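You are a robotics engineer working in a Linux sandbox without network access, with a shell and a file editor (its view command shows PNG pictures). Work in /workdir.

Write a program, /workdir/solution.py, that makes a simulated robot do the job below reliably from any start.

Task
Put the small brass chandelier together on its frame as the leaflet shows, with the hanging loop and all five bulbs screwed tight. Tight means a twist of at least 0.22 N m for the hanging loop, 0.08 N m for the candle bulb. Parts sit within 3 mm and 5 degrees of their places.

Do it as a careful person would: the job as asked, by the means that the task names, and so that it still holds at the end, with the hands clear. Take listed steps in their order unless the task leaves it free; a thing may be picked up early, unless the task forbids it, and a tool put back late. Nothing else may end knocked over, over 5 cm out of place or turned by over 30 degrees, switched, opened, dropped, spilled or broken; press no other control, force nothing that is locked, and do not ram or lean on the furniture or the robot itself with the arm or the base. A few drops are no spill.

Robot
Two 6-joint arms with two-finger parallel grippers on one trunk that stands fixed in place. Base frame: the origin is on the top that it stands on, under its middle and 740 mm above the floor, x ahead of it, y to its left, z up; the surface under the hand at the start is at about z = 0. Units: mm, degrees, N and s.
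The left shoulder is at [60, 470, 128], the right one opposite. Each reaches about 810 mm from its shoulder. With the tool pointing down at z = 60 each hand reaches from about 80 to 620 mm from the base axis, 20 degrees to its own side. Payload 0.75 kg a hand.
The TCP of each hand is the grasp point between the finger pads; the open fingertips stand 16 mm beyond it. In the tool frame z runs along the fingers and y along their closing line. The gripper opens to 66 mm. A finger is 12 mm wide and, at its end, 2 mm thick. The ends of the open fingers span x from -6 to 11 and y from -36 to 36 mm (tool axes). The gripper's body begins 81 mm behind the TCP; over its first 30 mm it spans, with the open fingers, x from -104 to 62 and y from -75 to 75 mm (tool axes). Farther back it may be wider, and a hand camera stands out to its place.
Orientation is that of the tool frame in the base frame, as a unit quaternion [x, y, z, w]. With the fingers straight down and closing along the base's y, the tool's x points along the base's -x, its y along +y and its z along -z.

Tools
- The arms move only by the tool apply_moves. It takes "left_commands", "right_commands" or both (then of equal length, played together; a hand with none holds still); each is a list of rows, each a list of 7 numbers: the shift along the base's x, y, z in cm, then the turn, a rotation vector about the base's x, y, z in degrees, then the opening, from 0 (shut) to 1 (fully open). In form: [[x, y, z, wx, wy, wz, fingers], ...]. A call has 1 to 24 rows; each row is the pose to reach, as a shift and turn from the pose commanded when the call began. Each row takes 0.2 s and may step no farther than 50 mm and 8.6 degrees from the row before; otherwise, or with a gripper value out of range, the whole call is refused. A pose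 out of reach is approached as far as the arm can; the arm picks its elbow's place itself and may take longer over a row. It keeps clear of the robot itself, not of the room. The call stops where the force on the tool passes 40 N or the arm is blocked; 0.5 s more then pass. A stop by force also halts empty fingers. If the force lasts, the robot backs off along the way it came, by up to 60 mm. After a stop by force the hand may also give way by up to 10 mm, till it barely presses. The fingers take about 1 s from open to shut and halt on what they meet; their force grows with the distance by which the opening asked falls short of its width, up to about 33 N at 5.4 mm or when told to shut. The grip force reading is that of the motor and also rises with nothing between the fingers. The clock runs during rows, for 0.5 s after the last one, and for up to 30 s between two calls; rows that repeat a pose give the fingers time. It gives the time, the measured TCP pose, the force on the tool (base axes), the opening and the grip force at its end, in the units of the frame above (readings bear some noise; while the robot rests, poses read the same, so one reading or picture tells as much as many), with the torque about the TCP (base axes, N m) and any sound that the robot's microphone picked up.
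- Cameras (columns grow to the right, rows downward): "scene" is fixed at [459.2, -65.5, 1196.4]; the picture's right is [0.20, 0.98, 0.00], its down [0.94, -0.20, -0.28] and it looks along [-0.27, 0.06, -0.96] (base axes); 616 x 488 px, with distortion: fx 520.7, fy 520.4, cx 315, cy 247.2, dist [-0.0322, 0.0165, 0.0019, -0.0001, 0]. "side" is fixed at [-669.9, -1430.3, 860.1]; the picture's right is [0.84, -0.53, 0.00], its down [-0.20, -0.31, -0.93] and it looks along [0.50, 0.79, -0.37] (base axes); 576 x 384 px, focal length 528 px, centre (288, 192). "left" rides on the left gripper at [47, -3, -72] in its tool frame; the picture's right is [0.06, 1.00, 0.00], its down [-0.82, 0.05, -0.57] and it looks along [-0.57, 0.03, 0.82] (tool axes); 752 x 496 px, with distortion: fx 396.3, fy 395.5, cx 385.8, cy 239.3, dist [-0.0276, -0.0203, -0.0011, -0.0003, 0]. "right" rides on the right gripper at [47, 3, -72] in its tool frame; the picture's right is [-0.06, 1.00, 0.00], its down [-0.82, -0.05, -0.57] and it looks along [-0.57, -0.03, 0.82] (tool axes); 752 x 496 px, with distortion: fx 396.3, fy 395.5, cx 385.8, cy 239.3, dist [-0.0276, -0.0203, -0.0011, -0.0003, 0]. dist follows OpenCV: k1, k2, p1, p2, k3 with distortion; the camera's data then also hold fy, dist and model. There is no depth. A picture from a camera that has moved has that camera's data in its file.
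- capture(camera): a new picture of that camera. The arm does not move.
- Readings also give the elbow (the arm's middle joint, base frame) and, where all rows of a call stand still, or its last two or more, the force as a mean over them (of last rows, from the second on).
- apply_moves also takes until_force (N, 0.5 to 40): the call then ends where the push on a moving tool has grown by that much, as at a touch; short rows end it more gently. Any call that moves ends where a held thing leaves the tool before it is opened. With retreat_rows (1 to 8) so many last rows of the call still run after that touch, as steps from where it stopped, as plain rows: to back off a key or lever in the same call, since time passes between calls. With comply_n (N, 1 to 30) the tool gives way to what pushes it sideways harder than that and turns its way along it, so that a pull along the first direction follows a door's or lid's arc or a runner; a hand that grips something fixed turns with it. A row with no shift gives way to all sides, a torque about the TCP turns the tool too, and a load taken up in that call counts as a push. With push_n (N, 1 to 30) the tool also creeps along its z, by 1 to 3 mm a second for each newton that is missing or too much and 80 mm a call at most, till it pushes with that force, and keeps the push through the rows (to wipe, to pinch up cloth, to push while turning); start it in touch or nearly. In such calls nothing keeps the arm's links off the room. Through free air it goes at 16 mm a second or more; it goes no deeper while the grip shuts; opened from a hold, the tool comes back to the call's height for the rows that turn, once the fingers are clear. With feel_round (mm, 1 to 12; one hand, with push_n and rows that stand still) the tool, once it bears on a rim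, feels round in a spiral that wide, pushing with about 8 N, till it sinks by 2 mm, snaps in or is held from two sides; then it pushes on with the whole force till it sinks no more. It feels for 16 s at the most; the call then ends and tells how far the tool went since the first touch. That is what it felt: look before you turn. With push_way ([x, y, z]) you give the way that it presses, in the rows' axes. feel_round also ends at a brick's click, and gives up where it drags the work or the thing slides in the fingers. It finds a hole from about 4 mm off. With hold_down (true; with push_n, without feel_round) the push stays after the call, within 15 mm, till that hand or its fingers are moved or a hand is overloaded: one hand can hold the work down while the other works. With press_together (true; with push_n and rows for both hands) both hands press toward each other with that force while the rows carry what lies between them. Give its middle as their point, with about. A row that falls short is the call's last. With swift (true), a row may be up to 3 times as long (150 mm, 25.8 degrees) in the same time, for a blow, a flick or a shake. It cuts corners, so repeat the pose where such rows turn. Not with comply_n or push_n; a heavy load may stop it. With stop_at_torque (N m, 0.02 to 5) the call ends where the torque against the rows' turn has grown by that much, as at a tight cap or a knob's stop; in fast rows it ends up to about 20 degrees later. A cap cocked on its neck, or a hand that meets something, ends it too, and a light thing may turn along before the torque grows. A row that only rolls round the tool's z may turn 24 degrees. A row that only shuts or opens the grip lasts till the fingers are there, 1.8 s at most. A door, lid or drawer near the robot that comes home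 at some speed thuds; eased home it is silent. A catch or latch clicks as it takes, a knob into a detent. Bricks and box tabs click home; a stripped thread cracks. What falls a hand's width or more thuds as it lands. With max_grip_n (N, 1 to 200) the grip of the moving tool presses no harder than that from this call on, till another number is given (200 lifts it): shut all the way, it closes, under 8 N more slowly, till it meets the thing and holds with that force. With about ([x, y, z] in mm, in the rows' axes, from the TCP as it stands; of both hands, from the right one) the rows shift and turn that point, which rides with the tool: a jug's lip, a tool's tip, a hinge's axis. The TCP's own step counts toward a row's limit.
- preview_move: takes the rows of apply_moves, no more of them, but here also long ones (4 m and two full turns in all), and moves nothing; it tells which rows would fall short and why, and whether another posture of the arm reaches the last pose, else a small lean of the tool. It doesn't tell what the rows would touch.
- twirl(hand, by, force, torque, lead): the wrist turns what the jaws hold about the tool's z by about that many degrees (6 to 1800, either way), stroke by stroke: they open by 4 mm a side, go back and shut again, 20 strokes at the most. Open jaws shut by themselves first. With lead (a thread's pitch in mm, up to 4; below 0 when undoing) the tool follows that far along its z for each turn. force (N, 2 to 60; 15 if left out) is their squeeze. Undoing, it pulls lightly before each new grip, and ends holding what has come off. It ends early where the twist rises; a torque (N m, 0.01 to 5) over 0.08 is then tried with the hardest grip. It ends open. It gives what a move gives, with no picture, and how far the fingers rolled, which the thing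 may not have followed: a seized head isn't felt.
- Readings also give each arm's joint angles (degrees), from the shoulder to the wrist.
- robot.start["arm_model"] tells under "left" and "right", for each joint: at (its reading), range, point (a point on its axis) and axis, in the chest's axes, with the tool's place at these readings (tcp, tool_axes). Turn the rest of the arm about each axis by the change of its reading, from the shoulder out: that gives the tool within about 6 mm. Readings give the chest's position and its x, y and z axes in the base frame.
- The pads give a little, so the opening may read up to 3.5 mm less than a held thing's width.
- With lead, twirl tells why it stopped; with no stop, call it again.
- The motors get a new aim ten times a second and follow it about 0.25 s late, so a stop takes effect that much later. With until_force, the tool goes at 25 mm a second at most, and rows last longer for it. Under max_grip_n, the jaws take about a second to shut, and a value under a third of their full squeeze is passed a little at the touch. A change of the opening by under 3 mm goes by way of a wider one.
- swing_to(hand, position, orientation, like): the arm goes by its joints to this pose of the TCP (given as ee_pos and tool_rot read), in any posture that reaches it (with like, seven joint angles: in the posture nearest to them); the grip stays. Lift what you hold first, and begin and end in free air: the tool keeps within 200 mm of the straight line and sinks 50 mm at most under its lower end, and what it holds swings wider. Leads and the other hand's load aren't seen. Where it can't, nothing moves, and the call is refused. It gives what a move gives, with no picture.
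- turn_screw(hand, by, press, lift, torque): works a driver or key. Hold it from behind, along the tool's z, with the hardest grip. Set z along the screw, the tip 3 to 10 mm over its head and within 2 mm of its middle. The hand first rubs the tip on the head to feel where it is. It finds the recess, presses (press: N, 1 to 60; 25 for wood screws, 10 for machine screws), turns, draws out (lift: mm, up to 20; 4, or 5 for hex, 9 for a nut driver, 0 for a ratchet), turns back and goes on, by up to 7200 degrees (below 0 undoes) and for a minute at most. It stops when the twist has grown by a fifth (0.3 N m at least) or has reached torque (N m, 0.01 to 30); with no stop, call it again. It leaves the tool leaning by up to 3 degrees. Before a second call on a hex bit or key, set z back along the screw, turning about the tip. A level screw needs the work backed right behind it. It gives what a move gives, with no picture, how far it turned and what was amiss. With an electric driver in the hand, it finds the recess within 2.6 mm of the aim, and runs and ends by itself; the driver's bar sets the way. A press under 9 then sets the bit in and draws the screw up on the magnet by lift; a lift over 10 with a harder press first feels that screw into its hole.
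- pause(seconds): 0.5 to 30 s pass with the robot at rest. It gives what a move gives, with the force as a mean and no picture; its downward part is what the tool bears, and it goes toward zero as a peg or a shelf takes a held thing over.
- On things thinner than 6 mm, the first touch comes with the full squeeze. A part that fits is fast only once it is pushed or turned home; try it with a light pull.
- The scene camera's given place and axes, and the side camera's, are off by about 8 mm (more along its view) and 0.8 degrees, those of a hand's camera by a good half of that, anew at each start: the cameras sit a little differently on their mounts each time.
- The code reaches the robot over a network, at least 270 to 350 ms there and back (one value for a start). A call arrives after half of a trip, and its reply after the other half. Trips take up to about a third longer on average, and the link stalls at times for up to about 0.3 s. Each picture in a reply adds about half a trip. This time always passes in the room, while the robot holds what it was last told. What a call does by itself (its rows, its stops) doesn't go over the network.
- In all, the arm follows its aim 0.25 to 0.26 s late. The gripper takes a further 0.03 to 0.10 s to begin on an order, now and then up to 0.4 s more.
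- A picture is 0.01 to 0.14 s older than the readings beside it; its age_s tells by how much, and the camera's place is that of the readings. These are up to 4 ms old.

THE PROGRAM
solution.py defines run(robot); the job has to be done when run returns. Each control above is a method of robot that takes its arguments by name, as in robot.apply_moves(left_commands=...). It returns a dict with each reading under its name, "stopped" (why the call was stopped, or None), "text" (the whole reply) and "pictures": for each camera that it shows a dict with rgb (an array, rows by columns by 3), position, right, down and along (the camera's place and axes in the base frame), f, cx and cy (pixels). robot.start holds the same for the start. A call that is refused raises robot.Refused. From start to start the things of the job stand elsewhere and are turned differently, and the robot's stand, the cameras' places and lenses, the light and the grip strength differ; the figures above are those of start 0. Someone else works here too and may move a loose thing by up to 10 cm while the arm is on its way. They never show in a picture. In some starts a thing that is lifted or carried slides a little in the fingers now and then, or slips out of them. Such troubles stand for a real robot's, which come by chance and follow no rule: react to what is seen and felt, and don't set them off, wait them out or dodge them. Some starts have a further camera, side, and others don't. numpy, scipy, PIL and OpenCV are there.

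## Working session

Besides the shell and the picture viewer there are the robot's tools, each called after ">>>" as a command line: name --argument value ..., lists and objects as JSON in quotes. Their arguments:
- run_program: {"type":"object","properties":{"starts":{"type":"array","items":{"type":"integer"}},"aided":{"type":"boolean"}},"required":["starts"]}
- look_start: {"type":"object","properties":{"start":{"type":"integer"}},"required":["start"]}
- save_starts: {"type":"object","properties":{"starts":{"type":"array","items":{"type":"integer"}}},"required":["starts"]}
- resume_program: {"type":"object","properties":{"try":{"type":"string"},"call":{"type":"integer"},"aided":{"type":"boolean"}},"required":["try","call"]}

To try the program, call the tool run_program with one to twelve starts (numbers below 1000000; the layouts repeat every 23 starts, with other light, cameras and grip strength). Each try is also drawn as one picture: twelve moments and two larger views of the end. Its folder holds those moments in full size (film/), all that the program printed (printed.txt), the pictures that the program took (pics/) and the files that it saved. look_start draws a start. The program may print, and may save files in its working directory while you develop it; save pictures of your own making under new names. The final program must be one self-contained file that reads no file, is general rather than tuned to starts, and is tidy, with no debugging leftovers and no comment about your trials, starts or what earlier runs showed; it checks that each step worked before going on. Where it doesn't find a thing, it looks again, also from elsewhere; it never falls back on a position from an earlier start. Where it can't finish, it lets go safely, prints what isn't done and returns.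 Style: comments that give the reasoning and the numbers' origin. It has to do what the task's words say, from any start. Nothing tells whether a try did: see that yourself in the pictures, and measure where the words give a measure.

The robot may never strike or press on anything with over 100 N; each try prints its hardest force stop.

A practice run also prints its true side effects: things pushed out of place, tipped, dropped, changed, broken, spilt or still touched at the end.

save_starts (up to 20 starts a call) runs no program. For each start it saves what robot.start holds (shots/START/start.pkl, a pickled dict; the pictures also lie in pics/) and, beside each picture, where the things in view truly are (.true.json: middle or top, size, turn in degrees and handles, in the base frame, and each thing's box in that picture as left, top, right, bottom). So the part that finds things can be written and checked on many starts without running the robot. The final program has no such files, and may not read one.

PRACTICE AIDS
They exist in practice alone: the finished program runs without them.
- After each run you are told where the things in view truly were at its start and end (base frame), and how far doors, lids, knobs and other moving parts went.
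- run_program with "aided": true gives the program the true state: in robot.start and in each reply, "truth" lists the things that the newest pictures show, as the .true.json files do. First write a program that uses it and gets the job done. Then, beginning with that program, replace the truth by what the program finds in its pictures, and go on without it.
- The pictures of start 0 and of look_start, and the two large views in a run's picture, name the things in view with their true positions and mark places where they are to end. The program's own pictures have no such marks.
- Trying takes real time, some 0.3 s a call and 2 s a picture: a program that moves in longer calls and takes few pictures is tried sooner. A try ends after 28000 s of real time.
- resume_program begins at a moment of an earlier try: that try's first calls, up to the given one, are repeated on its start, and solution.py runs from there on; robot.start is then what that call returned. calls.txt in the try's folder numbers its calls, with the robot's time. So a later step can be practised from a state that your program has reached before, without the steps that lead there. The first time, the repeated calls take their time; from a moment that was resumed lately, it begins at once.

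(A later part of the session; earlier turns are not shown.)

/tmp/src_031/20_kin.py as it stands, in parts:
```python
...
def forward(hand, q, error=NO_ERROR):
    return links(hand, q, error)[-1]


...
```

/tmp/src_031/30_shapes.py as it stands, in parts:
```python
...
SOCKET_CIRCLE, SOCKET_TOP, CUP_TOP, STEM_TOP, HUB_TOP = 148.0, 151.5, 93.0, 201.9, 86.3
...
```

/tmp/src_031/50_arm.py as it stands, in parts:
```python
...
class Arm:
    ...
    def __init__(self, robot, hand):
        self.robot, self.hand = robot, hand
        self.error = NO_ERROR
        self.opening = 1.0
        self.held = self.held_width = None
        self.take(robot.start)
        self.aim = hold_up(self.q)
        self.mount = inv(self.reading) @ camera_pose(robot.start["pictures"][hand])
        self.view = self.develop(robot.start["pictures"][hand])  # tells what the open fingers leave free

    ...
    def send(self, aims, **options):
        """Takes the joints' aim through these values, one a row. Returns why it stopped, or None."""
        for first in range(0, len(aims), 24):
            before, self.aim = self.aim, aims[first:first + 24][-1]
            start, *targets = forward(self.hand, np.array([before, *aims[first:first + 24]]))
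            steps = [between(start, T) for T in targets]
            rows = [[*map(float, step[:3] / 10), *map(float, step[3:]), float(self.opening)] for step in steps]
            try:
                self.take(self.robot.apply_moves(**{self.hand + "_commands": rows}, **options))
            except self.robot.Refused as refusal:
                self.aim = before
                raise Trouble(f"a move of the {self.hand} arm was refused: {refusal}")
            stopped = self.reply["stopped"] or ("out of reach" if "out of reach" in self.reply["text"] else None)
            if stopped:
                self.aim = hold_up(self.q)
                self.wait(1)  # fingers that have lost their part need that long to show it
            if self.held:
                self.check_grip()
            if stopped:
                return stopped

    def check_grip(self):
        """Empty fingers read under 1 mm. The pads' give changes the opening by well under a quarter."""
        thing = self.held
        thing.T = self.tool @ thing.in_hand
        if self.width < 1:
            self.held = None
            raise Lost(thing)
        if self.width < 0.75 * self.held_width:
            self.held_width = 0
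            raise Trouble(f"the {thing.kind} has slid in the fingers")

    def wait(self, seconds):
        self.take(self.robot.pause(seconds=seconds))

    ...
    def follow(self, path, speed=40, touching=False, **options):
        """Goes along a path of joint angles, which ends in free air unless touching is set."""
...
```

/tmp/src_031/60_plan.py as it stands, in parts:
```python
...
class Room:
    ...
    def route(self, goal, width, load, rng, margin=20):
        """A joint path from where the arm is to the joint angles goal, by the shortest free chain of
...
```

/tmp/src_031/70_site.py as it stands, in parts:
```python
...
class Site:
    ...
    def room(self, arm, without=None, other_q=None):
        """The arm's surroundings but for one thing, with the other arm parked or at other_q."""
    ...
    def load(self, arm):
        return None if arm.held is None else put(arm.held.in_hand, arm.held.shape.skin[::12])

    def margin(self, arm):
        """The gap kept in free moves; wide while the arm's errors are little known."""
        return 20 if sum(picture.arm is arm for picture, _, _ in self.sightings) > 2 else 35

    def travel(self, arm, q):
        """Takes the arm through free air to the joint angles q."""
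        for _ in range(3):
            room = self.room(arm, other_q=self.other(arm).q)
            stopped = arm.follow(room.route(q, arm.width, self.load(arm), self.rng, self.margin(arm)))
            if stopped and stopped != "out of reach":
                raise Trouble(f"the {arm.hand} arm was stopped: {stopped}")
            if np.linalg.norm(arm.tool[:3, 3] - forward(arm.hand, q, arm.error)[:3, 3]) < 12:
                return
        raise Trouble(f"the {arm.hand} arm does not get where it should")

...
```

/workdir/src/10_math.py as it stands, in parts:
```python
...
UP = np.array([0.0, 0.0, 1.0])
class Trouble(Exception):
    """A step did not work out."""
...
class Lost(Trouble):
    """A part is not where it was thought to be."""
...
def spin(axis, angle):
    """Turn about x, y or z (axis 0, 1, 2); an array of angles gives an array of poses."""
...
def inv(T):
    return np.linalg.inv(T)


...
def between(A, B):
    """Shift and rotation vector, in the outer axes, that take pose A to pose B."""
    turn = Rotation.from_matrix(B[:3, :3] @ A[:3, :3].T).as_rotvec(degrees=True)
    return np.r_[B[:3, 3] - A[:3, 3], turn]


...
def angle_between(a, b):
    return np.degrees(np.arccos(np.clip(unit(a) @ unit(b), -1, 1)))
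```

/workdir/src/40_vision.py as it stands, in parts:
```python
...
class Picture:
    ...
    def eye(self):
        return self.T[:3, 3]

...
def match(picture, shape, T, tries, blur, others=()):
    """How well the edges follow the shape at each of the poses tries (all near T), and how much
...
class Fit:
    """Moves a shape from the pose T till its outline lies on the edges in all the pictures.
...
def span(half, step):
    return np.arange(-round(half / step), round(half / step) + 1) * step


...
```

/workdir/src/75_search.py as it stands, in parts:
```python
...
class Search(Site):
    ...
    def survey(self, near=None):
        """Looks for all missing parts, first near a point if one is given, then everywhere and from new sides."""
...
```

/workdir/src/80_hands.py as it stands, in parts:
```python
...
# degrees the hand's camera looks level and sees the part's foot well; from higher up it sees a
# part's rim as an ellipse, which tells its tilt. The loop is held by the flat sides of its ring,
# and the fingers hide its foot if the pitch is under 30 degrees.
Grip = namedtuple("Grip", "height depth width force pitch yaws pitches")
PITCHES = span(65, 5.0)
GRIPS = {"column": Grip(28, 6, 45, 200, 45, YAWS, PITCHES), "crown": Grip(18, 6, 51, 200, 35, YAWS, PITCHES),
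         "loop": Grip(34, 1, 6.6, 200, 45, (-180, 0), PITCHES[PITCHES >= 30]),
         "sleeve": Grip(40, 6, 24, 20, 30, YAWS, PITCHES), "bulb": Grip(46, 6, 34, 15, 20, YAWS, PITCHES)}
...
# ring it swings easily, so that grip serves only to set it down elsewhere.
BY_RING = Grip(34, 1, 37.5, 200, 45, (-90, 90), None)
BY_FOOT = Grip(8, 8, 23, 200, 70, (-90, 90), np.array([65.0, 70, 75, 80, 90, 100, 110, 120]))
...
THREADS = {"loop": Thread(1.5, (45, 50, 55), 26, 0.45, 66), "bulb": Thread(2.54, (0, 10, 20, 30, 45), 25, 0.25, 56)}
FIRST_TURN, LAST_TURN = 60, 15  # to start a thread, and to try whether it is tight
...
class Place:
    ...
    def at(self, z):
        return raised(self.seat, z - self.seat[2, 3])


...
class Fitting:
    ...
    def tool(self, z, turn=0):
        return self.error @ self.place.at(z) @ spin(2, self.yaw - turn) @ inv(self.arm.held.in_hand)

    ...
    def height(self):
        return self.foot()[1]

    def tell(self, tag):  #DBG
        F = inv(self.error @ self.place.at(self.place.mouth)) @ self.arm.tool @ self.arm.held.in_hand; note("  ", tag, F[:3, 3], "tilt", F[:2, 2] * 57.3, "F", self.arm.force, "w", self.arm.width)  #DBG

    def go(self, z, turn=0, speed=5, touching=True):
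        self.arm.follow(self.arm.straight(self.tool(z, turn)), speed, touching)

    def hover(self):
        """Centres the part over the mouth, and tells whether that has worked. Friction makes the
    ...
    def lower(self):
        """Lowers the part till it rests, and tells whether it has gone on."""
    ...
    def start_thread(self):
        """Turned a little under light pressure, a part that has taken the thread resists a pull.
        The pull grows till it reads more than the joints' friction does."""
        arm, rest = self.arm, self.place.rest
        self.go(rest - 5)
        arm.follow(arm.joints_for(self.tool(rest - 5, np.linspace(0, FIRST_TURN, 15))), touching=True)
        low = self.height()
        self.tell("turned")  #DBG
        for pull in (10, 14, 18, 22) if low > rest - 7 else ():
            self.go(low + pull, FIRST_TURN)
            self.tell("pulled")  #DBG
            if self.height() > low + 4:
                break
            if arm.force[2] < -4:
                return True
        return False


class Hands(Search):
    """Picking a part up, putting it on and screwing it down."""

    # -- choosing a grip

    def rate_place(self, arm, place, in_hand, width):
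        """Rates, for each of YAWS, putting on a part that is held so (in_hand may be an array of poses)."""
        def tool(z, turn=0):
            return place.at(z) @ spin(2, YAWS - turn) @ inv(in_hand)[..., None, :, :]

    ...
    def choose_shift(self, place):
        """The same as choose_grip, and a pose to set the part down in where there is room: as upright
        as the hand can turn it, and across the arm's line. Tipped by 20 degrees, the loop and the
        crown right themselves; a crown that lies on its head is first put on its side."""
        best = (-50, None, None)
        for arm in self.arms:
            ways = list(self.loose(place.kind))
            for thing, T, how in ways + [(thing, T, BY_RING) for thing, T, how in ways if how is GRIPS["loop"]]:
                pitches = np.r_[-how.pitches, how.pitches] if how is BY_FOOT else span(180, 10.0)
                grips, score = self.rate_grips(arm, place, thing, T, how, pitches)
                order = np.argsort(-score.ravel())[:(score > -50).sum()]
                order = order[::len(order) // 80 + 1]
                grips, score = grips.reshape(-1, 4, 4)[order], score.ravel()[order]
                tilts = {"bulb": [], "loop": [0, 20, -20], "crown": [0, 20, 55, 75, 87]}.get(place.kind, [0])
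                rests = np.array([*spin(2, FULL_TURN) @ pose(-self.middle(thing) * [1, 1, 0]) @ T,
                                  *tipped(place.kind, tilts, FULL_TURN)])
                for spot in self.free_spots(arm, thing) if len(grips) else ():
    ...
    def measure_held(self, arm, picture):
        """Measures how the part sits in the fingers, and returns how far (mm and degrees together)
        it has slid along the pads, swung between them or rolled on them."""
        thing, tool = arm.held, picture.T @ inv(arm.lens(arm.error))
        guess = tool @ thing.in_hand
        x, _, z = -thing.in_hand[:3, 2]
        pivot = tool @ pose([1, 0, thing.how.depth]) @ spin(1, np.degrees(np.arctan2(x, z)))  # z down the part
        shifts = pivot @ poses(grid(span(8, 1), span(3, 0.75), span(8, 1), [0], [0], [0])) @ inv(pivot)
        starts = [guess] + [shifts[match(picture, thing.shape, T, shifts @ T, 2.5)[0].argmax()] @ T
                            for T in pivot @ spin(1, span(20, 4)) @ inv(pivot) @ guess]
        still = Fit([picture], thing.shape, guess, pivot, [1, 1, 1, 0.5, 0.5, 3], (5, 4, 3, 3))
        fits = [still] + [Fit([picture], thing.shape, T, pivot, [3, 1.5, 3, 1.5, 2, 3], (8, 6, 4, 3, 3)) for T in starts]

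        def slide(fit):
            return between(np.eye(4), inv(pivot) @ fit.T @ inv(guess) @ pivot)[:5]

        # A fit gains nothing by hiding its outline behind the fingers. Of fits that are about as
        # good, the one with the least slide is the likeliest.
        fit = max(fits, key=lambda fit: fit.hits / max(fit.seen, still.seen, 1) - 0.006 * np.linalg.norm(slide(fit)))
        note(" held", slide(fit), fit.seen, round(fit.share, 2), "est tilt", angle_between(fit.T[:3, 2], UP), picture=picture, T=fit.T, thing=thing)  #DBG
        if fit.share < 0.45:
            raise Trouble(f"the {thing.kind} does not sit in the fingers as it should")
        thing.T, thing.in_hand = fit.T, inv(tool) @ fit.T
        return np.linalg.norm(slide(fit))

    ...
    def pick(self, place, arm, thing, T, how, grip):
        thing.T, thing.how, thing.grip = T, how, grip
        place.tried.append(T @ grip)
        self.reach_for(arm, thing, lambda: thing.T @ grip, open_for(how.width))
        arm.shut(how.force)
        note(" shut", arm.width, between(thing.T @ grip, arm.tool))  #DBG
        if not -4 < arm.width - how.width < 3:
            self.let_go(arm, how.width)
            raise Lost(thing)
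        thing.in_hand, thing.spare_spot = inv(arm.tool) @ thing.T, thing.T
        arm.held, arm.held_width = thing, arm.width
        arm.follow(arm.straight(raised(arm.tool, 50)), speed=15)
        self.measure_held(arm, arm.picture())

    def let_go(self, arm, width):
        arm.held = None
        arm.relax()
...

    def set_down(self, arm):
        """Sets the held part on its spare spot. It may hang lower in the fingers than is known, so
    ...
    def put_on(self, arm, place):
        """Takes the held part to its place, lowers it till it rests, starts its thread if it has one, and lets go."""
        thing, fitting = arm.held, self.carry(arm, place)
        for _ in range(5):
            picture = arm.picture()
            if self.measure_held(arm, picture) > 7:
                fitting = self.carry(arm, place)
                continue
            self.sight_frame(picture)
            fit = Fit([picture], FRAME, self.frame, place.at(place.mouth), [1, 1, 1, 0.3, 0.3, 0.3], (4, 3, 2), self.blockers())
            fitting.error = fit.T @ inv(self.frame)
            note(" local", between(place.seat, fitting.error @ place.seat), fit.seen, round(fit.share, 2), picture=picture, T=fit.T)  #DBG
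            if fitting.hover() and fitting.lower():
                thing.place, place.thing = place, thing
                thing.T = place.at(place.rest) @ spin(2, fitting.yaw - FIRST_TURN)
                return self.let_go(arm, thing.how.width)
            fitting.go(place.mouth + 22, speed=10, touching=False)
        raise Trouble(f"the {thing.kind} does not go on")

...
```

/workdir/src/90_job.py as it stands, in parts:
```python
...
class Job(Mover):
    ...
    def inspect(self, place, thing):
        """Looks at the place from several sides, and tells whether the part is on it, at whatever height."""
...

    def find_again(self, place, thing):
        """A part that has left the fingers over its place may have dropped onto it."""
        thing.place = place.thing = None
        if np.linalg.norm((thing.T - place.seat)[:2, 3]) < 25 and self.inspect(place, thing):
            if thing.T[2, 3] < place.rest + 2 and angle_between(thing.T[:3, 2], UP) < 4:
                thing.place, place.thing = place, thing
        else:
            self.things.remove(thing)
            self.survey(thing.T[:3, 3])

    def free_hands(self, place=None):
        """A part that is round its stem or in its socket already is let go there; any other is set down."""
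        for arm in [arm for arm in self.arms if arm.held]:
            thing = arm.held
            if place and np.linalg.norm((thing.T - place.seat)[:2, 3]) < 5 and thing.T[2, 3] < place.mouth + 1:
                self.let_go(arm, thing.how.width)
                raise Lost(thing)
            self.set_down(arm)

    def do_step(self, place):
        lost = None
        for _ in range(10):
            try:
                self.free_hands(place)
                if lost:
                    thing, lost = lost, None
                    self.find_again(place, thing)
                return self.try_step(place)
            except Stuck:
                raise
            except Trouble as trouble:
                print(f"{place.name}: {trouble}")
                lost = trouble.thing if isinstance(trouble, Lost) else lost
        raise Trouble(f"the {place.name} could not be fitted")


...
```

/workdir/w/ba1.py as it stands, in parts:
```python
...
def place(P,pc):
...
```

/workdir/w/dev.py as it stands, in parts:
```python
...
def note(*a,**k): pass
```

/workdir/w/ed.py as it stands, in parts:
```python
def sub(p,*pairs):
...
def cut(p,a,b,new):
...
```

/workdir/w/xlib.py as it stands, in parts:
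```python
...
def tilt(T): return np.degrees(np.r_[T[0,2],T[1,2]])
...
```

```bash
cd /workdir; export OMP_NUM_THREADS=1; python3 - <<'E'
import sys; sys.path.insert(0,'w')
from ed import *
cut('50_arm.py','''            if self.held:
                self.check_grip()''','''    def wait(''','''            if self.held:
                self.held.T = self.tool @ self.held.in_hand
                if self.width < 1:
                    thing, self.held = self.held, None
                    raise Lost(thing)
            if stopped:
                return stopped

''')
sub('50_arm.py',('self.held = self.held_width = None','self.held = None\n        self.wary = False  # it has met something unknown on its last way'))
sub('70_site.py',('''            stopped = arm.follow(room.route(q, arm.width, self.load(arm), self.rng, self.margin(arm)))
            if stopped and stopped != "out of reach":
                raise Trouble(f"the {arm.hand} arm was stopped: {stopped}")
            if np.linalg.norm(arm.tool[:3, 3] - forward(arm.hand, q, arm.error)[:3, 3]) < 12:
                return
''','''            way = room.route(q, arm.width, self.load(arm), self.rng, self.margin(arm))
            stopped = arm.follow(way, speed=10 if arm.wary else 40)
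            arm.wary = np.linalg.norm(arm.tool[:3, 3] - forward(arm.hand, q, arm.error)[:3, 3]) > 12
            if not arm.wary:
                return
            if stopped and stopped != "out of reach":
                raise Trouble(f"the {arm.hand} arm was stopped: {stopped}")
'''))
sub('80_hands.py',
('''rim as an ellipse, which tells its tilt. The loop is held by the flat sides of its ring,
# and the fingers hide its foot if the pitch is under 30 degrees.''','''rim as an ellipse, which tells its tilt. The loop is held by the flat sides of its ring. As the
# fingers meet at their ends first, they reach through to its far side, above its foot; they hide
# the foot if the pitch is under 30 degrees.'''),
('Grip(34, 1, 6.6, 200, 45,','Grip(42.5, -10, 6.6, 200, 45,'),
('BY_RING = Grip(34, 1, 37.5, 200, 45, (-90, 90), None)','BY_RING = Grip(34, 1, 37.5, 200, 45, (-90, 90), PITCHES[PITCHES >= 0])'),
('if how is BY_FOOT else span(180, 10.0)','if place.kind == "loop" else span(180, 10.0)'),
('arm.held, arm.held_width = thing, arm.width','arm.held = thing'),
('''            if fitting.hover() and fitting.lower():
                thing.place, place.thing = place, thing
                thing.T = place.at(place.rest) @ spin(2, fitting.yaw - FIRST_TURN)
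                return self.let_go(arm, thing.how.width)
            fitting.go(place.mouth + 22, speed=10, touching=False)
''','''            if fitting.hover() and fitting.lower() or not fitting.comes_off():
                thing.place, place.thing = place, thing
                thing.T = place.at(place.rest) @ spin(2, between(place.seat, thing.T)[5])
                return self.let_go(arm, thing.how.width)
'''),
('''                return True
        return False

''','''                return True
        return False

    def comes_off(self):
        """Lifts the part for another try. One that stays down has caught its thread after all."""
        for z in (12, 22):
            self.go(self.place.mouth + z, speed=10)
        self.tell("lifted")  #DBG
        return self.height() > self.place.mouth + 6 or self.place.kind not in THREADS

'''))
cut('80_hands.py','''        starts = [guess] + [shifts[match''','''        note(" held"''','''        starts = [guess] + [shifts[match(picture, thing.shape, T, shifts @ T, 2.5)[0].argmax()] @ T
                            for T in pivot @ spin(1, sorted(span(20, 4), key=abs)) @ inv(pivot) @ guess]
        unswung = [Fit([picture], thing.shape, T, pivot, [3, 1.5, 3, 0.3, 0.3, 3], (8, 6, 4, 3, 3)) for T in starts[:2]]
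        swung = [Fit([picture], thing.shape, T, pivot, [3, 1.5, 3, 1.5, 2, 3], (8, 6, 4, 3, 3)) for T in starts]

        def slide(fit):
            return between(np.eye(4), inv(pivot) @ fit.T @ inv(guess) @ pivot)[:5]

        # A fit gains nothing by hiding its outline behind the fingers. One picture tells a swing
        # only to some degrees, so it has to fit clearly better, and a small slide is the likelier.
        fit = max(unswung + swung, key=lambda fit: fit.hits / max(fit.seen, unswung[0].seen, 1)
                  - 0.06 * (fit in swung) - 0.006 * np.linalg.norm(slide(fit)))
''')
cut('90_job.py','''    def find_again(''','''    def do_step''','''    def find_again(self, place, thing):
        """A part that has left the fingers over the frame may have dropped onto its place."""
        thing.place = place.thing = None
        last = thing.T[:3, 3]
        thing.T = place.at(place.mouth)  # the hand keeps clear of it there
        if last[2] > CUP_TOP - 20 and self.inspect(place, thing):
            if thing.T[2, 3] < place.rest + 2 and angle_between(thing.T[:3, 2], UP) < 4:
                thing.place, place.thing = place, thing
        else:
            self.things.remove(thing)
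            self.survey(last)

    def free_hands(self):
        for arm in self.arms:
            if arm.held:
                self.set_down(arm)

''')
sub('90_job.py',('self.free_hands(place)','self.free_hands()'))
E
grep -n "held_width\|check_grip" src/*; sed -i 's/s.free_hands(pl)/s.free_hands()/' /tmp/t21.py; python3 /tmp/t21.py 2>&1 | tail -22 | cut -c1-160
```

```text
      down [  0.12  -0.57 -10.49] tilt [ 0.06 -0.29] F [-0.6 -0.7  0.1] w 5.6
      turned [ 0.65 -2.16 -9.64] tilt [-1.66 -0.22] F [-0.6 -0.7  0.1] w 5.6
      lifted [-0.12  0.54 20.91] tilt [ 0.03 -0.12] F [-0.6 -0.7  0.1] w 5.6
    local [ 0.04  0.01  0.08  0.01 -0.02 -0.01] 87 0.09
      over [ 0.03 -0.28  5.49] tilt [ 0.07 -0.29] F [-0.6 -0.7  0.1] w 5.6
      down [  0.09  -0.58 -10.45] tilt [ 0.06 -0.29] F [-0.6 -0.7  0.1] w 5.6
      turned [ 0.65 -2.16 -9.64] tilt [-1.66 -0.22] F [-0.6 -0.7  0.1] w 5.6
      lifted [-0.13  0.54 20.91] tilt [ 0.03 -0.12] F [-0.6 -0.7  0.1] w 5.6
the loop does not go on
    set down [ 0.91 -0.57 -3.63 -0.18 -0.12 -0.13] [-0.6 -0.7  0.1] 5.6
   SHIFT left [401. 438.   0.] up 1.0 pitch 0.0 to [ 59.98 150.02   0.  ] [0. 0. 1.] 183.0
    shut 5.6 [-0.6   0.09 -0.28  0.    0.08  0.  ]
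Traceback (most recent call last):
  File "/tmp/t21.py", line 35, in <module>
    s.shift_part(pl)
    ~~~~~~~~~~~~^^^^
  File "/workdir/src/90_job.py", line 50, in shift_part
    self.pick(place, *way)
    ~~~~~~~~~^^^^^^^^^^^^^
  File "/workdir/src/80_hands.py", line 320, in pick
    raise Lost(thing)
dev.Lost: the loop is not where it was
```

```bash
cd /workdir; ls; wc -l src/*; ls runs | tail -20
```

```text
pics
runs
shots
solution.py
src
start0
w
   82 src/10_math.py
   61 src/20_kin.py
  169 src/30_shapes.py
  188 src/40_vision.py
  159 src/50_arm.py
  129 src/60_plan.py
  194 src/70_site.py
  194 src/75_search.py
  455 src/80_hands.py
   76 src/85_leaflet.py
  133 src/90_job.py
 1840 total
029_start2
029_start7
030_start12
030_start13
030_start15
030_start2
030_start7
030_start9
031_start12
031_start13
031_start15
031_start3
031_start4
031_start5
032_start10
032_start11
032_start13
032_start5
032_start6
032_start8
```

```bash
cd /workdir; cat src/80_hands.py
```

```text
# ---------------------------------------------------------- handling a part

YAWS = np.arange(-180, 180, 7.5)
# How a part is gripped: at which height over its foot, how far along the fingers, how wide it is
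# there, with what force, the hand's best pitch, and the yaws and pitches to choose from. At 45
# degrees the hand's camera looks level and sees the part's foot well; from higher up it sees a
# part's rim as an ellipse, which tells its tilt. The loop is held by the flat sides of its ring. As the
# fingers meet at their ends first, they reach through to its far side, above its foot; they hide
# the foot if the pitch is under 30 degrees.
Grip = namedtuple("Grip", "height depth width force pitch yaws pitches")
PITCHES = span(65, 5.0)
GRIPS = {"column": Grip(28, 6, 45, 200, 45, YAWS, PITCHES), "crown": Grip(18, 6, 51, 200, 35, YAWS, PITCHES),
         "loop": Grip(42.5, -10, 6.6, 200, 45, (-180, 0), PITCHES[PITCHES >= 30]),
         "sleeve": Grip(40, 6, 24, 20, 30, YAWS, PITCHES), "bulb": Grip(46, 6, 34, 15, 20, YAWS, PITCHES)}
# A loop that lies is taken by its foot, at such pitches that the fingers pass the ring. Across its
# ring it swings easily, so that grip serves only to set it down elsewhere.
BY_RING = Grip(34, 1, 37.5, 200, 45, (-90, 90), PITCHES[PITCHES >= 0])
BY_FOOT = Grip(8, 8, 23, 200, 70, (-90, 90), np.array([65.0, 70, 75, 80, 90, 100, 110, 120]))
# A crown that lies on its head has its rim 5 mm over the table, so only the fingers' ends can take it.
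BY_RIM = GRIPS["crown"]._replace(height=14.5)
# How a part is screwed: the thread's lead, the hand's pitches to choose from, the grip, the twist
# that counts as tight, and the opening on the way back. The twist is twice the one asked for,
# since the joints' friction shows in its reading; the grip lets the fingers slip soon beyond it.
Thread = namedtuple("Thread", "lead pitches force twist opening")
THREADS = {"loop": Thread(1.5, (45, 50, 55), 26, 0.45, 66), "bulb": Thread(2.54, (0, 10, 20, 30, 45), 25, 0.25, 56)}
FIRST_TURN, LAST_TURN = 60, 15  # to start a thread, and to try whether it is tight
# With the play of the part and of the pads, a part that is on reads up to 5 mm off its place's axis.
# One that has gone down beside its stem or socket pushes the hand farther aside.
MOST_OFF = 6.5


class Place:
    """Where a part goes: its pose when it is home, and the heights of its foot when it meets the
    stem or socket and when it will sink no farther without being turned."""

    def __init__(self, name, kind, seat, mouth, rest):
        self.name, self.kind, self.seat, self.mouth, self.rest = name, kind, seat, mouth, rest
        self.thing, self.done, self.tried = None, False, []

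    def at(self, z):
        return raised(self.seat, z - self.seat[2, 3])


def grip_on(how, yaw, pitch, shallower=0):
    """The tool's pose in the frame of the part that it grips."""
    return pose([0, 0, how.height]) @ hand_pose(yaw, pitch) @ pose([-1, 0, -how.depth - shallower])


def open_for(width):
    return min(FULL_WIDTH, max(width, 24) + 22)


def raised(T, height):
    return pose([0, 0, height]) @ T


def drawn_back(tool, share=1.0):
    """The tool on its way from a grip: back along the fingers, and a little up."""
    return raised(tool, 15 * share) @ pose([0, 0, -55 * share])


def rate(room, tools, width):
    """How good each chain of tool poses (a list of arrays of poses) is: clear of things and of the
    joints' ends. Below 0 it can't be done."""
    q = room.arm.joints_for(np.stack(tools, -3))
    slack = np.minimum(q - JOINT_LOW, JOINT_HIGH - q).min((-1, -2))
    ok = (slack > 1) & (abs(np.diff(q, axis=-2)).max((-1, -2)) < 70)
    gap = np.full(ok.shape, -99.0)
    gap[ok] = room.clearance(q[ok].reshape(-1, 6), width, limit=14).reshape(-1, len(tools)).min(1)
    return np.where(gap > 2, gap + 0.3 * np.minimum(slack, 25), -99)


def rate_pick(room, tools, how):
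    """The same for reaching in to these grips and lifting, or the other way round."""
    way = [drawn_back(tools), drawn_back(tools, 0.5), tools, raised(tools, 25), raised(tools, 50)]
    return rate(room, way, open_for(how.width))


class Fitting:
    """The part that an arm holds, near its place. Heights are those of the part's foot."""

    def __init__(self, arm, place, yaw):
        self.arm, self.place, self.yaw = arm, place, yaw
        self.error = np.eye(4)  # of the arm at this very place, as the shift that the frame seems to have

    def tool(self, z, turn=0):
        return self.error @ self.place.at(z) @ spin(2, self.yaw - turn) @ inv(self.arm.held.in_hand)

    def foot(self):
        """How far the part is off its place's axis, and its height."""
        x, y, z = (inv(self.error @ self.place.at(0)) @ self.arm.tool @ self.arm.held.in_hand)[:3, 3]
        return np.hypot(x, y), z

    def height(self):
        return self.foot()[1]

    def tell(self, tag):  #DBG
        F = inv(self.error @ self.place.at(self.place.mouth)) @ self.arm.tool @ self.arm.held.in_hand; note("  ", tag, F[:3, 3], "tilt", F[:2, 2] * 57.3, "F", self.arm.force, "w", self.arm.width)  #DBG

    def go(self, z, turn=0, speed=5, touching=True):
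        self.arm.follow(self.arm.straight(self.tool(z, turn)), speed, touching)

    def hover(self):
        """Centres the part over the mouth, and tells whether that has worked. Friction makes the
        hand miss its height by up to 7 mm; a part that touches already is not drawn off again."""
        arm, mouth = self.arm, self.place.mouth
        self.go(mouth + 8, speed=10, touching=False)
        for _ in range(6):
            off, z = self.foot()
            upright = np.linalg.norm(between(arm.tool, self.tool(z))[3:]) < 1
            if (off < 0.8 and upright) or (off < 2.5 and z < mouth + 0.5):
                break
            arm.follow([arm.joints_for(self.tool(np.clip(z, mouth + 6, mouth + 9)))])
        self.tell("over")  #DBG
        return self.foot()[0] < 3

    def lower(self):
        """Lowers the part till it rests, and tells whether it has gone on."""
        place = self.place
        self.go(place.mouth - 8)
        self.tell("down")  #DBG
        if self.height() > place.mouth - 3:
            self.arm.feel_round()
            self.tell("felt")  #DBG
        if place.kind in THREADS:
            return self.foot()[0] < MOST_OFF and self.start_thread()
        if self.height() < place.mouth - 3:
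            self.go(place.rest - 4, speed=10)
            self.tell("home")  #DBG
        # If it binds this far down, it slides home once it is let go.
        return self.foot()[0] < MOST_OFF and self.height() < place.rest + 15

    def start_thread(self):
        """Turned a little under light pressure, a part that has taken the thread resists a pull.
        The pull grows till it reads more than the joints' friction does."""
        arm, rest = self.arm, self.place.rest
        self.go(rest - 5)
        arm.follow(arm.joints_for(self.tool(rest - 5, np.linspace(0, FIRST_TURN, 15))), touching=True)
        low = self.height()
        self.tell("turned")  #DBG
        for pull in (10, 14, 18, 22) if low > rest - 7 else ():
            self.go(low + pull, FIRST_TURN)
            self.tell("pulled")  #DBG
            if self.height() > low + 4:
                break
            if arm.force[2] < -4:
                return True
        return False

    def comes_off(self):
        """Lifts the part for another try. One that stays down has caught its thread after all."""
        for z in (12, 22):
            self.go(self.place.mouth + z, speed=10)
        self.tell("lifted")  #DBG
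        return self.height() > self.place.mouth + 6 or self.place.kind not in THREADS


class Hands(Search):
    """Picking a part up, putting it on and screwing it down."""

    # -- choosing a grip

    def rate_place(self, arm, place, in_hand, width):
        """Rates, for each of YAWS, putting on a part that is held so (in_hand may be an array of poses)."""
        def tool(z, turn=0):
            return place.at(z) @ spin(2, YAWS - turn) @ inv(in_hand)[..., None, :, :]

        turns = np.linspace(0, FIRST_TURN, 4) if place.kind in THREADS else [0]
        chain = [tool(place.mouth + 25), tool(place.mouth), *[tool(place.rest, turn) for turn in turns]]
        chain += [drawn_back(chain[-1], 0.5), drawn_back(chain[-1])]
        return rate(self.room(arm), chain, open_for(width))

    def loose(self, kind):
        """The loose parts of a kind, each with its pose and the way to grip it."""
        for thing in [thing for thing in self.things if thing.kind == kind and not thing.place]:
            lies, on_head = thing.T[2, 2] < 0.9, thing.T[2, 2] < -0.9
            yield thing, thing.T, BY_FOOT if lies and kind == "loop" else BY_RIM if on_head and kind == "crown" else GRIPS[kind]
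            if lies and kind == "sleeve":  # it goes on either way up
                yield thing, thing.T @ pose(thing.shape.middle) @ spin(0, 180) @ pose(-thing.shape.middle), GRIPS[kind]

    def rate_grips(self, arm, place, thing, T, how, pitches):
        """Grips on a part at the pose T and their scores, by depth, pitch and yaw. A shallow grip is
        less firm, but keeps the fingertips off the table beside a part that lies, and off the arm's foot."""
        grips = np.array([grip_on(how, how.yaws, pitches[:, None], shallower) for shallower in (0, 5)])
        score = rate_pick(self.room(arm, thing), T @ grips, how) - np.array([0, 5])[:, None, None]
        for failed in place.tried:  # within some 25 degrees of a grip that came to nothing
            score -= 20 * (np.linalg.norm((T @ grips - failed)[..., :3, :] * [100, 100, 100, 1], axis=(-1, -2)) < 60)
        return grips, score

    def choose_grip(self, place):
        """The arm, part, its pose and the grip with which it is best both picked up and put in this place."""
        best = (-50, None)
        for arm in self.arms:
            placings = {}
            for thing, T, how in self.loose(place.kind):
                if how.width not in placings:
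                    placing = self.rate_place(arm, place, inv(grip_on(how, 0, how.pitches)), how.width).max(1)
                    placings[how.width] = placing - 0.15 * abs(how.pitches - how.pitch)
                placing = placings[how.width]
                if placing.max() > -50:
                    grips, score = self.rate_grips(arm, place, thing, T, how, how.pitches[placing > -50])
                    score = score + placing[placing > -50, None]
                    if score.max() > best[0]:
                        best = score.max(), (arm, thing, T, how, grips.reshape(-1, 4, 4)[score.argmax()])
        if best[1]: note("GRIP", place.name, best[1][0].hand, best[1][2][:3, 3], "up", best[1][2][2, 2], "pitch", angle_between(best[1][4][:3, 2], -UP) * -np.sign(best[1][4][2, 0]), "depth", put(inv(best[1][4]), np.array([[0, 0, best[1][3].height]]))[0, 2], "score", best[0])  #DBG
        return best[1]

    def free_spots(self, arm, thing):
        """Three places, well apart, with most room for a part where the arm reaches best."""
        spots = grid(np.arange(60, 440, 30.0), span(420, 30), [thing.shape.size])
        spots = spots[abs(np.linalg.norm((spots - SHOULDER[arm.hand])[:, :2], axis=1) - 310) < 60]
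        space = self.room(arm).tree.query(spots)[0]
        for _ in range(3):
            spot = spots[space.argmax()]
            space = np.minimum(space, np.linalg.norm(spots - spot, axis=1))
            yield spot * [1, 1, 0]

    def choose_shift(self, place):
        """The same as choose_grip, and a pose to set the part down in where there is room: as upright
        as the hand can turn it, and across the arm's line. Tipped by 20 degrees, the loop and the
        crown right themselves; a crown that lies on its head is first put on its side."""
        best = (-50, None, None)
        for arm in self.arms:
            ways = list(self.loose(place.kind))
            for thing, T, how in ways + [(thing, T, BY_RING) for thing, T, how in ways if how is GRIPS["loop"]]:
                pitches = np.r_[-how.pitches, how.pitches] if place.kind == "loop" else span(180, 10.0)
                grips, score = self.rate_grips(arm, place, thing, T, how, pitches)
                order = np.argsort(-score.ravel())[:(score > -50).sum()]
                order = order[::len(order) // 80 + 1]
                grips, score = grips.reshape(-1, 4, 4)[order], score.ravel()[order]
                tilts = {"bulb": [], "loop": [0, 20, -20], "crown": [0, 20, 55, 75, 87]}.get(place.kind, [0])
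                rests = np.array([*spin(2, FULL_TURN) @ pose(-self.middle(thing) * [1, 1, 0]) @ T,
                                  *tipped(place.kind, tilts, FULL_TURN)])
                for spot in self.free_spots(arm, thing) if len(grips) else ():
                    goals, to_arm = pose(spot) @ rests, unit((SHOULDER[arm.hand] - spot) * [1, 1, 0])
                    merit = 15 * abs(goals[:, :3, 2] @ np.cross(to_arm, UP)) + 60 * (1 + goals[:, 2, 2] * abs(goals[:, 2, 2]))
                    if place.kind == "loop":  # its ring should point at the arm
                        merit += 20 * abs(goals[:, :3, 0] @ to_arm) * goals[:, 2, 2]
                    total = score + rate_pick(self.room(arm, thing), goals[:, None] @ grips, how)
                    total = np.where(total > -50, total + merit[:, None], -99)
                    i, j = np.unravel_index(total.argmax(), total.shape)
                    if total[i, j] > best[0]:
                        best = total[i, j], (arm, thing, T, how, grips[j]), goals[i]
        if best[1] is None:
            raise Stuck(f"neither hand finds a grip on the {place.kind}")
        note("SHIFT", best[1][0].hand, best[1][2][:3, 3], "up", best[1][2][2, 2], "pitch", angle_between(best[1][4][:3, 2], -UP) * -np.sign(best[1][4][2, 0]), "to", best[2][:3, 3], best[2][:3, 2], best[0])  #DBG
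        return best[1:]

    # -- picking up

    def spot(self, arm, thing):
        """Measures a part anew from close by, and tells whether it is there."""
        picture, others = arm.picture(), [(FRAME, self.frame), *self.blockers(thing)]
        pivot = pose(self.middle(thing))
        tries = pivot @ poses(grid(span(6, 1.5), span(6, 1.5), span(4.5, 1.5), [0], [0], [0])) @ inv(pivot) @ thing.T
        starts = thing.T, tries[match(picture, thing.shape, thing.T, tries, 2.5, others)[0].argmax()]
        fit = max([Fit([picture], thing.shape, T, pivot, [4, 4, 2, 1, 1, 5], (8, 6, 4, 3, 3), others, guess=thing.T)
                   for T in starts], key=lambda fit: fit.hits)
        note(" spot", between(thing.T, fit.T), fit.seen, round(fit.share, 2), picture=picture, T=fit.T, thing=thing)  #DBG
        there = fit.share > 0.45 and fit.hits > 25
        if there:
            thing.T = fit.T
        return there

    def measure_held(self, arm, picture):
        """Measures how the part sits in the fingers, and returns how far (mm and degrees together)
        it has slid along the pads, swung between them or rolled on them."""
        thing, tool = arm.held, picture.T @ inv(arm.lens(arm.error))
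        guess = tool @ thing.in_hand
        x, _, z = -thing.in_hand[:3, 2]
        pivot = tool @ pose([1, 0, thing.how.depth]) @ spin(1, np.degrees(np.arctan2(x, z)))  # z down the part
        shifts = pivot @ poses(grid(span(8, 1), span(3, 0.75), span(8, 1), [0], [0], [0])) @ inv(pivot)
        starts = [guess] + [shifts[match(picture, thing.shape, T, shifts @ T, 2.5)[0].argmax()] @ T
                            for T in pivot @ spin(1, sorted(span(20, 4), key=abs)) @ inv(pivot) @ guess]
        unswung = [Fit([picture], thing.shape, T, pivot, [3, 1.5, 3, 0.3, 0.3, 3], (8, 6, 4, 3, 3)) for T in starts[:2]]
        swung = [Fit([picture], thing.shape, T, pivot, [3, 1.5, 3, 1.5, 2, 3], (8, 6, 4, 3, 3)) for T in starts]

        def slide(fit):
            return between(np.eye(4), inv(pivot) @ fit.T @ inv(guess) @ pivot)[:5]

        # A fit gains nothing by hiding its outline behind the fingers. One picture tells a swing
        # only to some degrees, so it has to fit clearly better, and a small slide is the likelier.
        fit = max(unswung + swung, key=lambda fit: fit.hits / max(fit.seen, unswung[0].seen, 1)
                  - 0.06 * (fit in swung) - 0.006 * np.linalg.norm(slide(fit)))
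        note(" held", slide(fit), fit.seen, round(fit.share, 2), "est tilt", angle_between(fit.T[:3, 2], UP), picture=picture, T=fit.T, thing=thing)  #DBG
        if fit.share < 0.45:
            raise Trouble(f"the {thing.kind} does not sit in the fingers as it should")
        thing.T, thing.in_hand = fit.T, inv(tool) @ fit.T
        return np.linalg.norm(slide(fit))

    def reach_for(self, arm, thing, tool, width):
        """Takes the open fingers round a part; tool() gives their pose from what is known of the part.
        A loose one is looked at twice on the way, as someone may move it at any time."""
        self.park(self.other(arm))
        self.travel(arm, arm.joints_for(drawn_back(tool())))
        arm.grip(width)
        if not self.spot(arm, thing) and not thing.place:
            raise Lost(thing)
        arm.follow(arm.straight(tool()), speed=15)
        there = self.spot(arm, thing) or thing.place
        if there:
            arm.settle(tool(), 1.2)
        if not there or np.linalg.norm(between(arm.tool, tool())[:3]) > 6:
            self.withdraw(arm)
            raise Trouble(f"the {arm.hand} hand does not get to the {thing.kind}") if there else Lost(thing)

    def withdraw(self, arm):
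        arm.follow(arm.straight(drawn_back(arm.tool)), speed=15)

    def pick(self, place, arm, thing, T, how, grip):
        thing.T, thing.how, thing.grip = T, how, grip
        place.tried.append(T @ grip)
        self.reach_for(arm, thing, lambda: thing.T @ grip, open_for(how.width))
        arm.shut(how.force)
        note(" shut", arm.width, between(thing.T @ grip, arm.tool))  #DBG
        if not -4 < arm.width - how.width < 3:
            self.let_go(arm, how.width)
            raise Lost(thing)
        thing.in_hand, thing.spare_spot = inv(arm.tool) @ thing.T, thing.T
        arm.held = thing
        arm.follow(arm.straight(raised(arm.tool, 50)), speed=15)
        self.measure_held(arm, arm.picture())

    def let_go(self, arm, width):
        arm.held = None
        arm.relax()
        arm.grip(open_for(max(width, arm.width)))
        self.withdraw(arm)

    def set_down(self, arm):
        """Sets the held part on its spare spot. It may hang lower in the fingers than is known, so
        the hand goes down slowly and stops at a touch."""
        thing = arm.held
        tools = thing.spare_spot @ np.array([inv(thing.in_hand), thing.grip])
        tool = tools[0 if rate_pick(self.room(arm), tools, thing.how)[0] > 0 else 1]
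        self.travel(arm, arm.joints_for(raised(tool, 55)))
        if not arm.follow(arm.straight(raised(tool, 20)), speed=4, until_force=12):
            arm.settle(raised(tool, 18), tries=3)
            arm.follow(arm.straight(raised(tool, -3)), speed=4, touching=True, until_force=12)
        note(" set down", between(tool, arm.tool), arm.force, arm.width)  #DBG
        thing.T = thing.spare_spot
        self.let_go(arm, thing.how.width)

    # -- putting on

    def carry(self, arm, place):
        """Takes the held part over its place, turned so that the hand has most room."""
        thing = arm.held
        score = self.rate_place(arm, place, thing.in_hand, thing.how.width)
        if score.max() < 0:
            raise Trouble(f"the {arm.hand} hand can't bring the {thing.kind} to its place")
        fitting = Fitting(arm, place, YAWS[(np.roll(score, 1) + 10 * score + np.roll(score, -1)).argmax()])
        self.travel(arm, arm.joints_for(fitting.tool(place.mouth + 22)))
        return fitting

    def put_on(self, arm, place):
        """Takes the held part to its place, lowers it till it rests, starts its thread if it has one, and lets go."""
        thing, fitting = arm.held, self.carry(arm, place)
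        for _ in range(5):
            picture = arm.picture()
            if self.measure_held(arm, picture) > 7:
                fitting = self.carry(arm, place)
                continue
            self.sight_frame(picture)
            fit = Fit([picture], FRAME, self.frame, place.at(place.mouth), [1, 1, 1, 0.3, 0.3, 0.3], (4, 3, 2), self.blockers())
            fitting.error = fit.T @ inv(self.frame)
            note(" local", between(place.seat, fitting.error @ place.seat), fit.seen, round(fit.share, 2), picture=picture, T=fit.T)  #DBG
            if fitting.hover() and fitting.lower() or not fitting.comes_off():
                thing.place, place.thing = place, thing
                thing.T = place.at(place.rest) @ spin(2, between(place.seat, thing.T)[5])
                return self.let_go(arm, thing.how.width)
        raise Trouble(f"the {thing.kind} does not go on")

    # -- screwing

    def choose_stroke(self, place):
        """The arm that can give the part the longest clockwise turn: that angle, and the hand's yaw and pitch at its start."""
        best = (0, None)
        for arm in sorted(self.arms, key=lambda arm: -abs(arm.q - self.parked(arm)).max()):
            room = self.room(arm, place.thing)
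            for pitch in THREADS[place.kind].pitches:
                low, high = (place.at(z) @ grip_on(GRIPS[place.kind], YAWS, pitch) for z in (place.seat[2, 3], place.rest))
                free = rate(room, [low, np.roll(high, 1, 0)], FULL_WIDTH) > 7
                starts = np.flatnonzero(rate(room, [high, drawn_back(high, 0.5), drawn_back(high)], FULL_WIDTH) > 0)
                for first in starts:
                    angle = 7.5 * np.argmin(np.r_[np.roll(free[::-1], first + 1), False])
                    # Another pitch or the other arm has to be clearly better.
                    if angle > best[0] + (0 if best[1] is arm and best[3] == pitch else 15):
                        best = (angle, arm, YAWS[first], pitch)
        if best[0] < 3 * LAST_TURN:
            raise Trouble(f"neither hand has room to turn the {place.kind}")
        note(" stroke", best[0], best[1].hand, *best[2:])  #DBG
        return best

    def screw(self, place):
        """Turns the part stroke by stroke till it is tight. Returns the arm that did it, or None."""
        thing, kind, thread, width = place.thing, place.kind, THREADS[place.kind], GRIPS[place.kind].width
        angle, arm, first, pitch = self.choose_stroke(place)
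        last = first - angle + LAST_TURN

        def tool(yaw):
            return place.at(np.clip(thing.T[2, 3], place.seat[2, 3], place.rest)) @ grip_on(GRIPS[kind], yaw, pitch)

        def sweep(start, end, **options):
            return arm.follow(arm.joints_for(tool(np.linspace(start, end, int(abs(end - start) / 4) + 2)[1:])), **options)

        def yaw_of(T):
            """The yaw of a hand that closes along T's y."""
            x, y, _ = place.seat[:3, :3].T @ T[:3, 1]
            return (np.degrees(np.arctan2(-x, y)) - last + 20) % 360 + last - 20

        def tight(yaw):
            """Turns on in small steps. One high reading may be chance, so it takes two."""
            high = 0
            for turn in range(3, LAST_TURN + 1, 3):
                sweep(yaw, yaw - turn, touching=True)
                note("   try", turn, arm.moment * 100, arm.width, yaw_of(arm.tool) - yaw)  #DBG
                high += arm.moment[2] > thread.twist
                if high == 2:
                    return True

        # The fingers take the loop's ring by its flat sides; shutting, they turn it the last few degrees.
        yaw = min(first, (yaw_of(thing.T) - last) % 180 + last) if kind == "loop" else first
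        self.reach_for(arm, thing, lambda: tool(yaw), thread.opening)
        turns, stops = (place.rest - place.seat[2, 3]) / thread.lead, 0
        for _ in range(int(1.6 * turns * 360 / (first - last)) + 6):
            arm.shut(thread.force)
            note("  shut", arm.width, between(tool(yaw), arm.tool), arm.moment * 100)  #DBG
            if arm.width < width - 5:
                self.let_go(arm, width)
                raise Lost(thing)
            if arm.width > width + 3 and tight(yaw):  # the ring stands askew, and the fingers can't turn it
                break
            stopped = sweep(yaw, last, touching=True, stop_at_torque=0.6 * thread.twist)
            start, yaw = yaw, yaw_of(arm.tool)
            note("  swept", start, yaw, between(tool(yaw), arm.tool), arm.force, arm.moment * 100, arm.width)  #DBG
            # A stop goes by the twist beyond the friction, and is itself over the twist asked for.
            # Weak fingers slip soon after it; then four stops in a row will do.
            stops = stops + 1 if stopped else 0
            if (stopped or arm.moment[2] > 0.6 * thread.twist) and tight(yaw) or stops == 4:
                break
            thing.T = raised(thing.T, -thread.lead * (start - yaw) / 360)
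            arm.relax()
            arm.grip(thread.opening)
            sweep(yaw_of(arm.tool), first)
            yaw = first
            arm.settle(tool(yaw), 2)
        else:
            self.let_go(arm, width)
            return None
        thing.T = place.seat @ spin(2, yaw_of(arm.tool))
        self.let_go(arm, width)
        return arm
```

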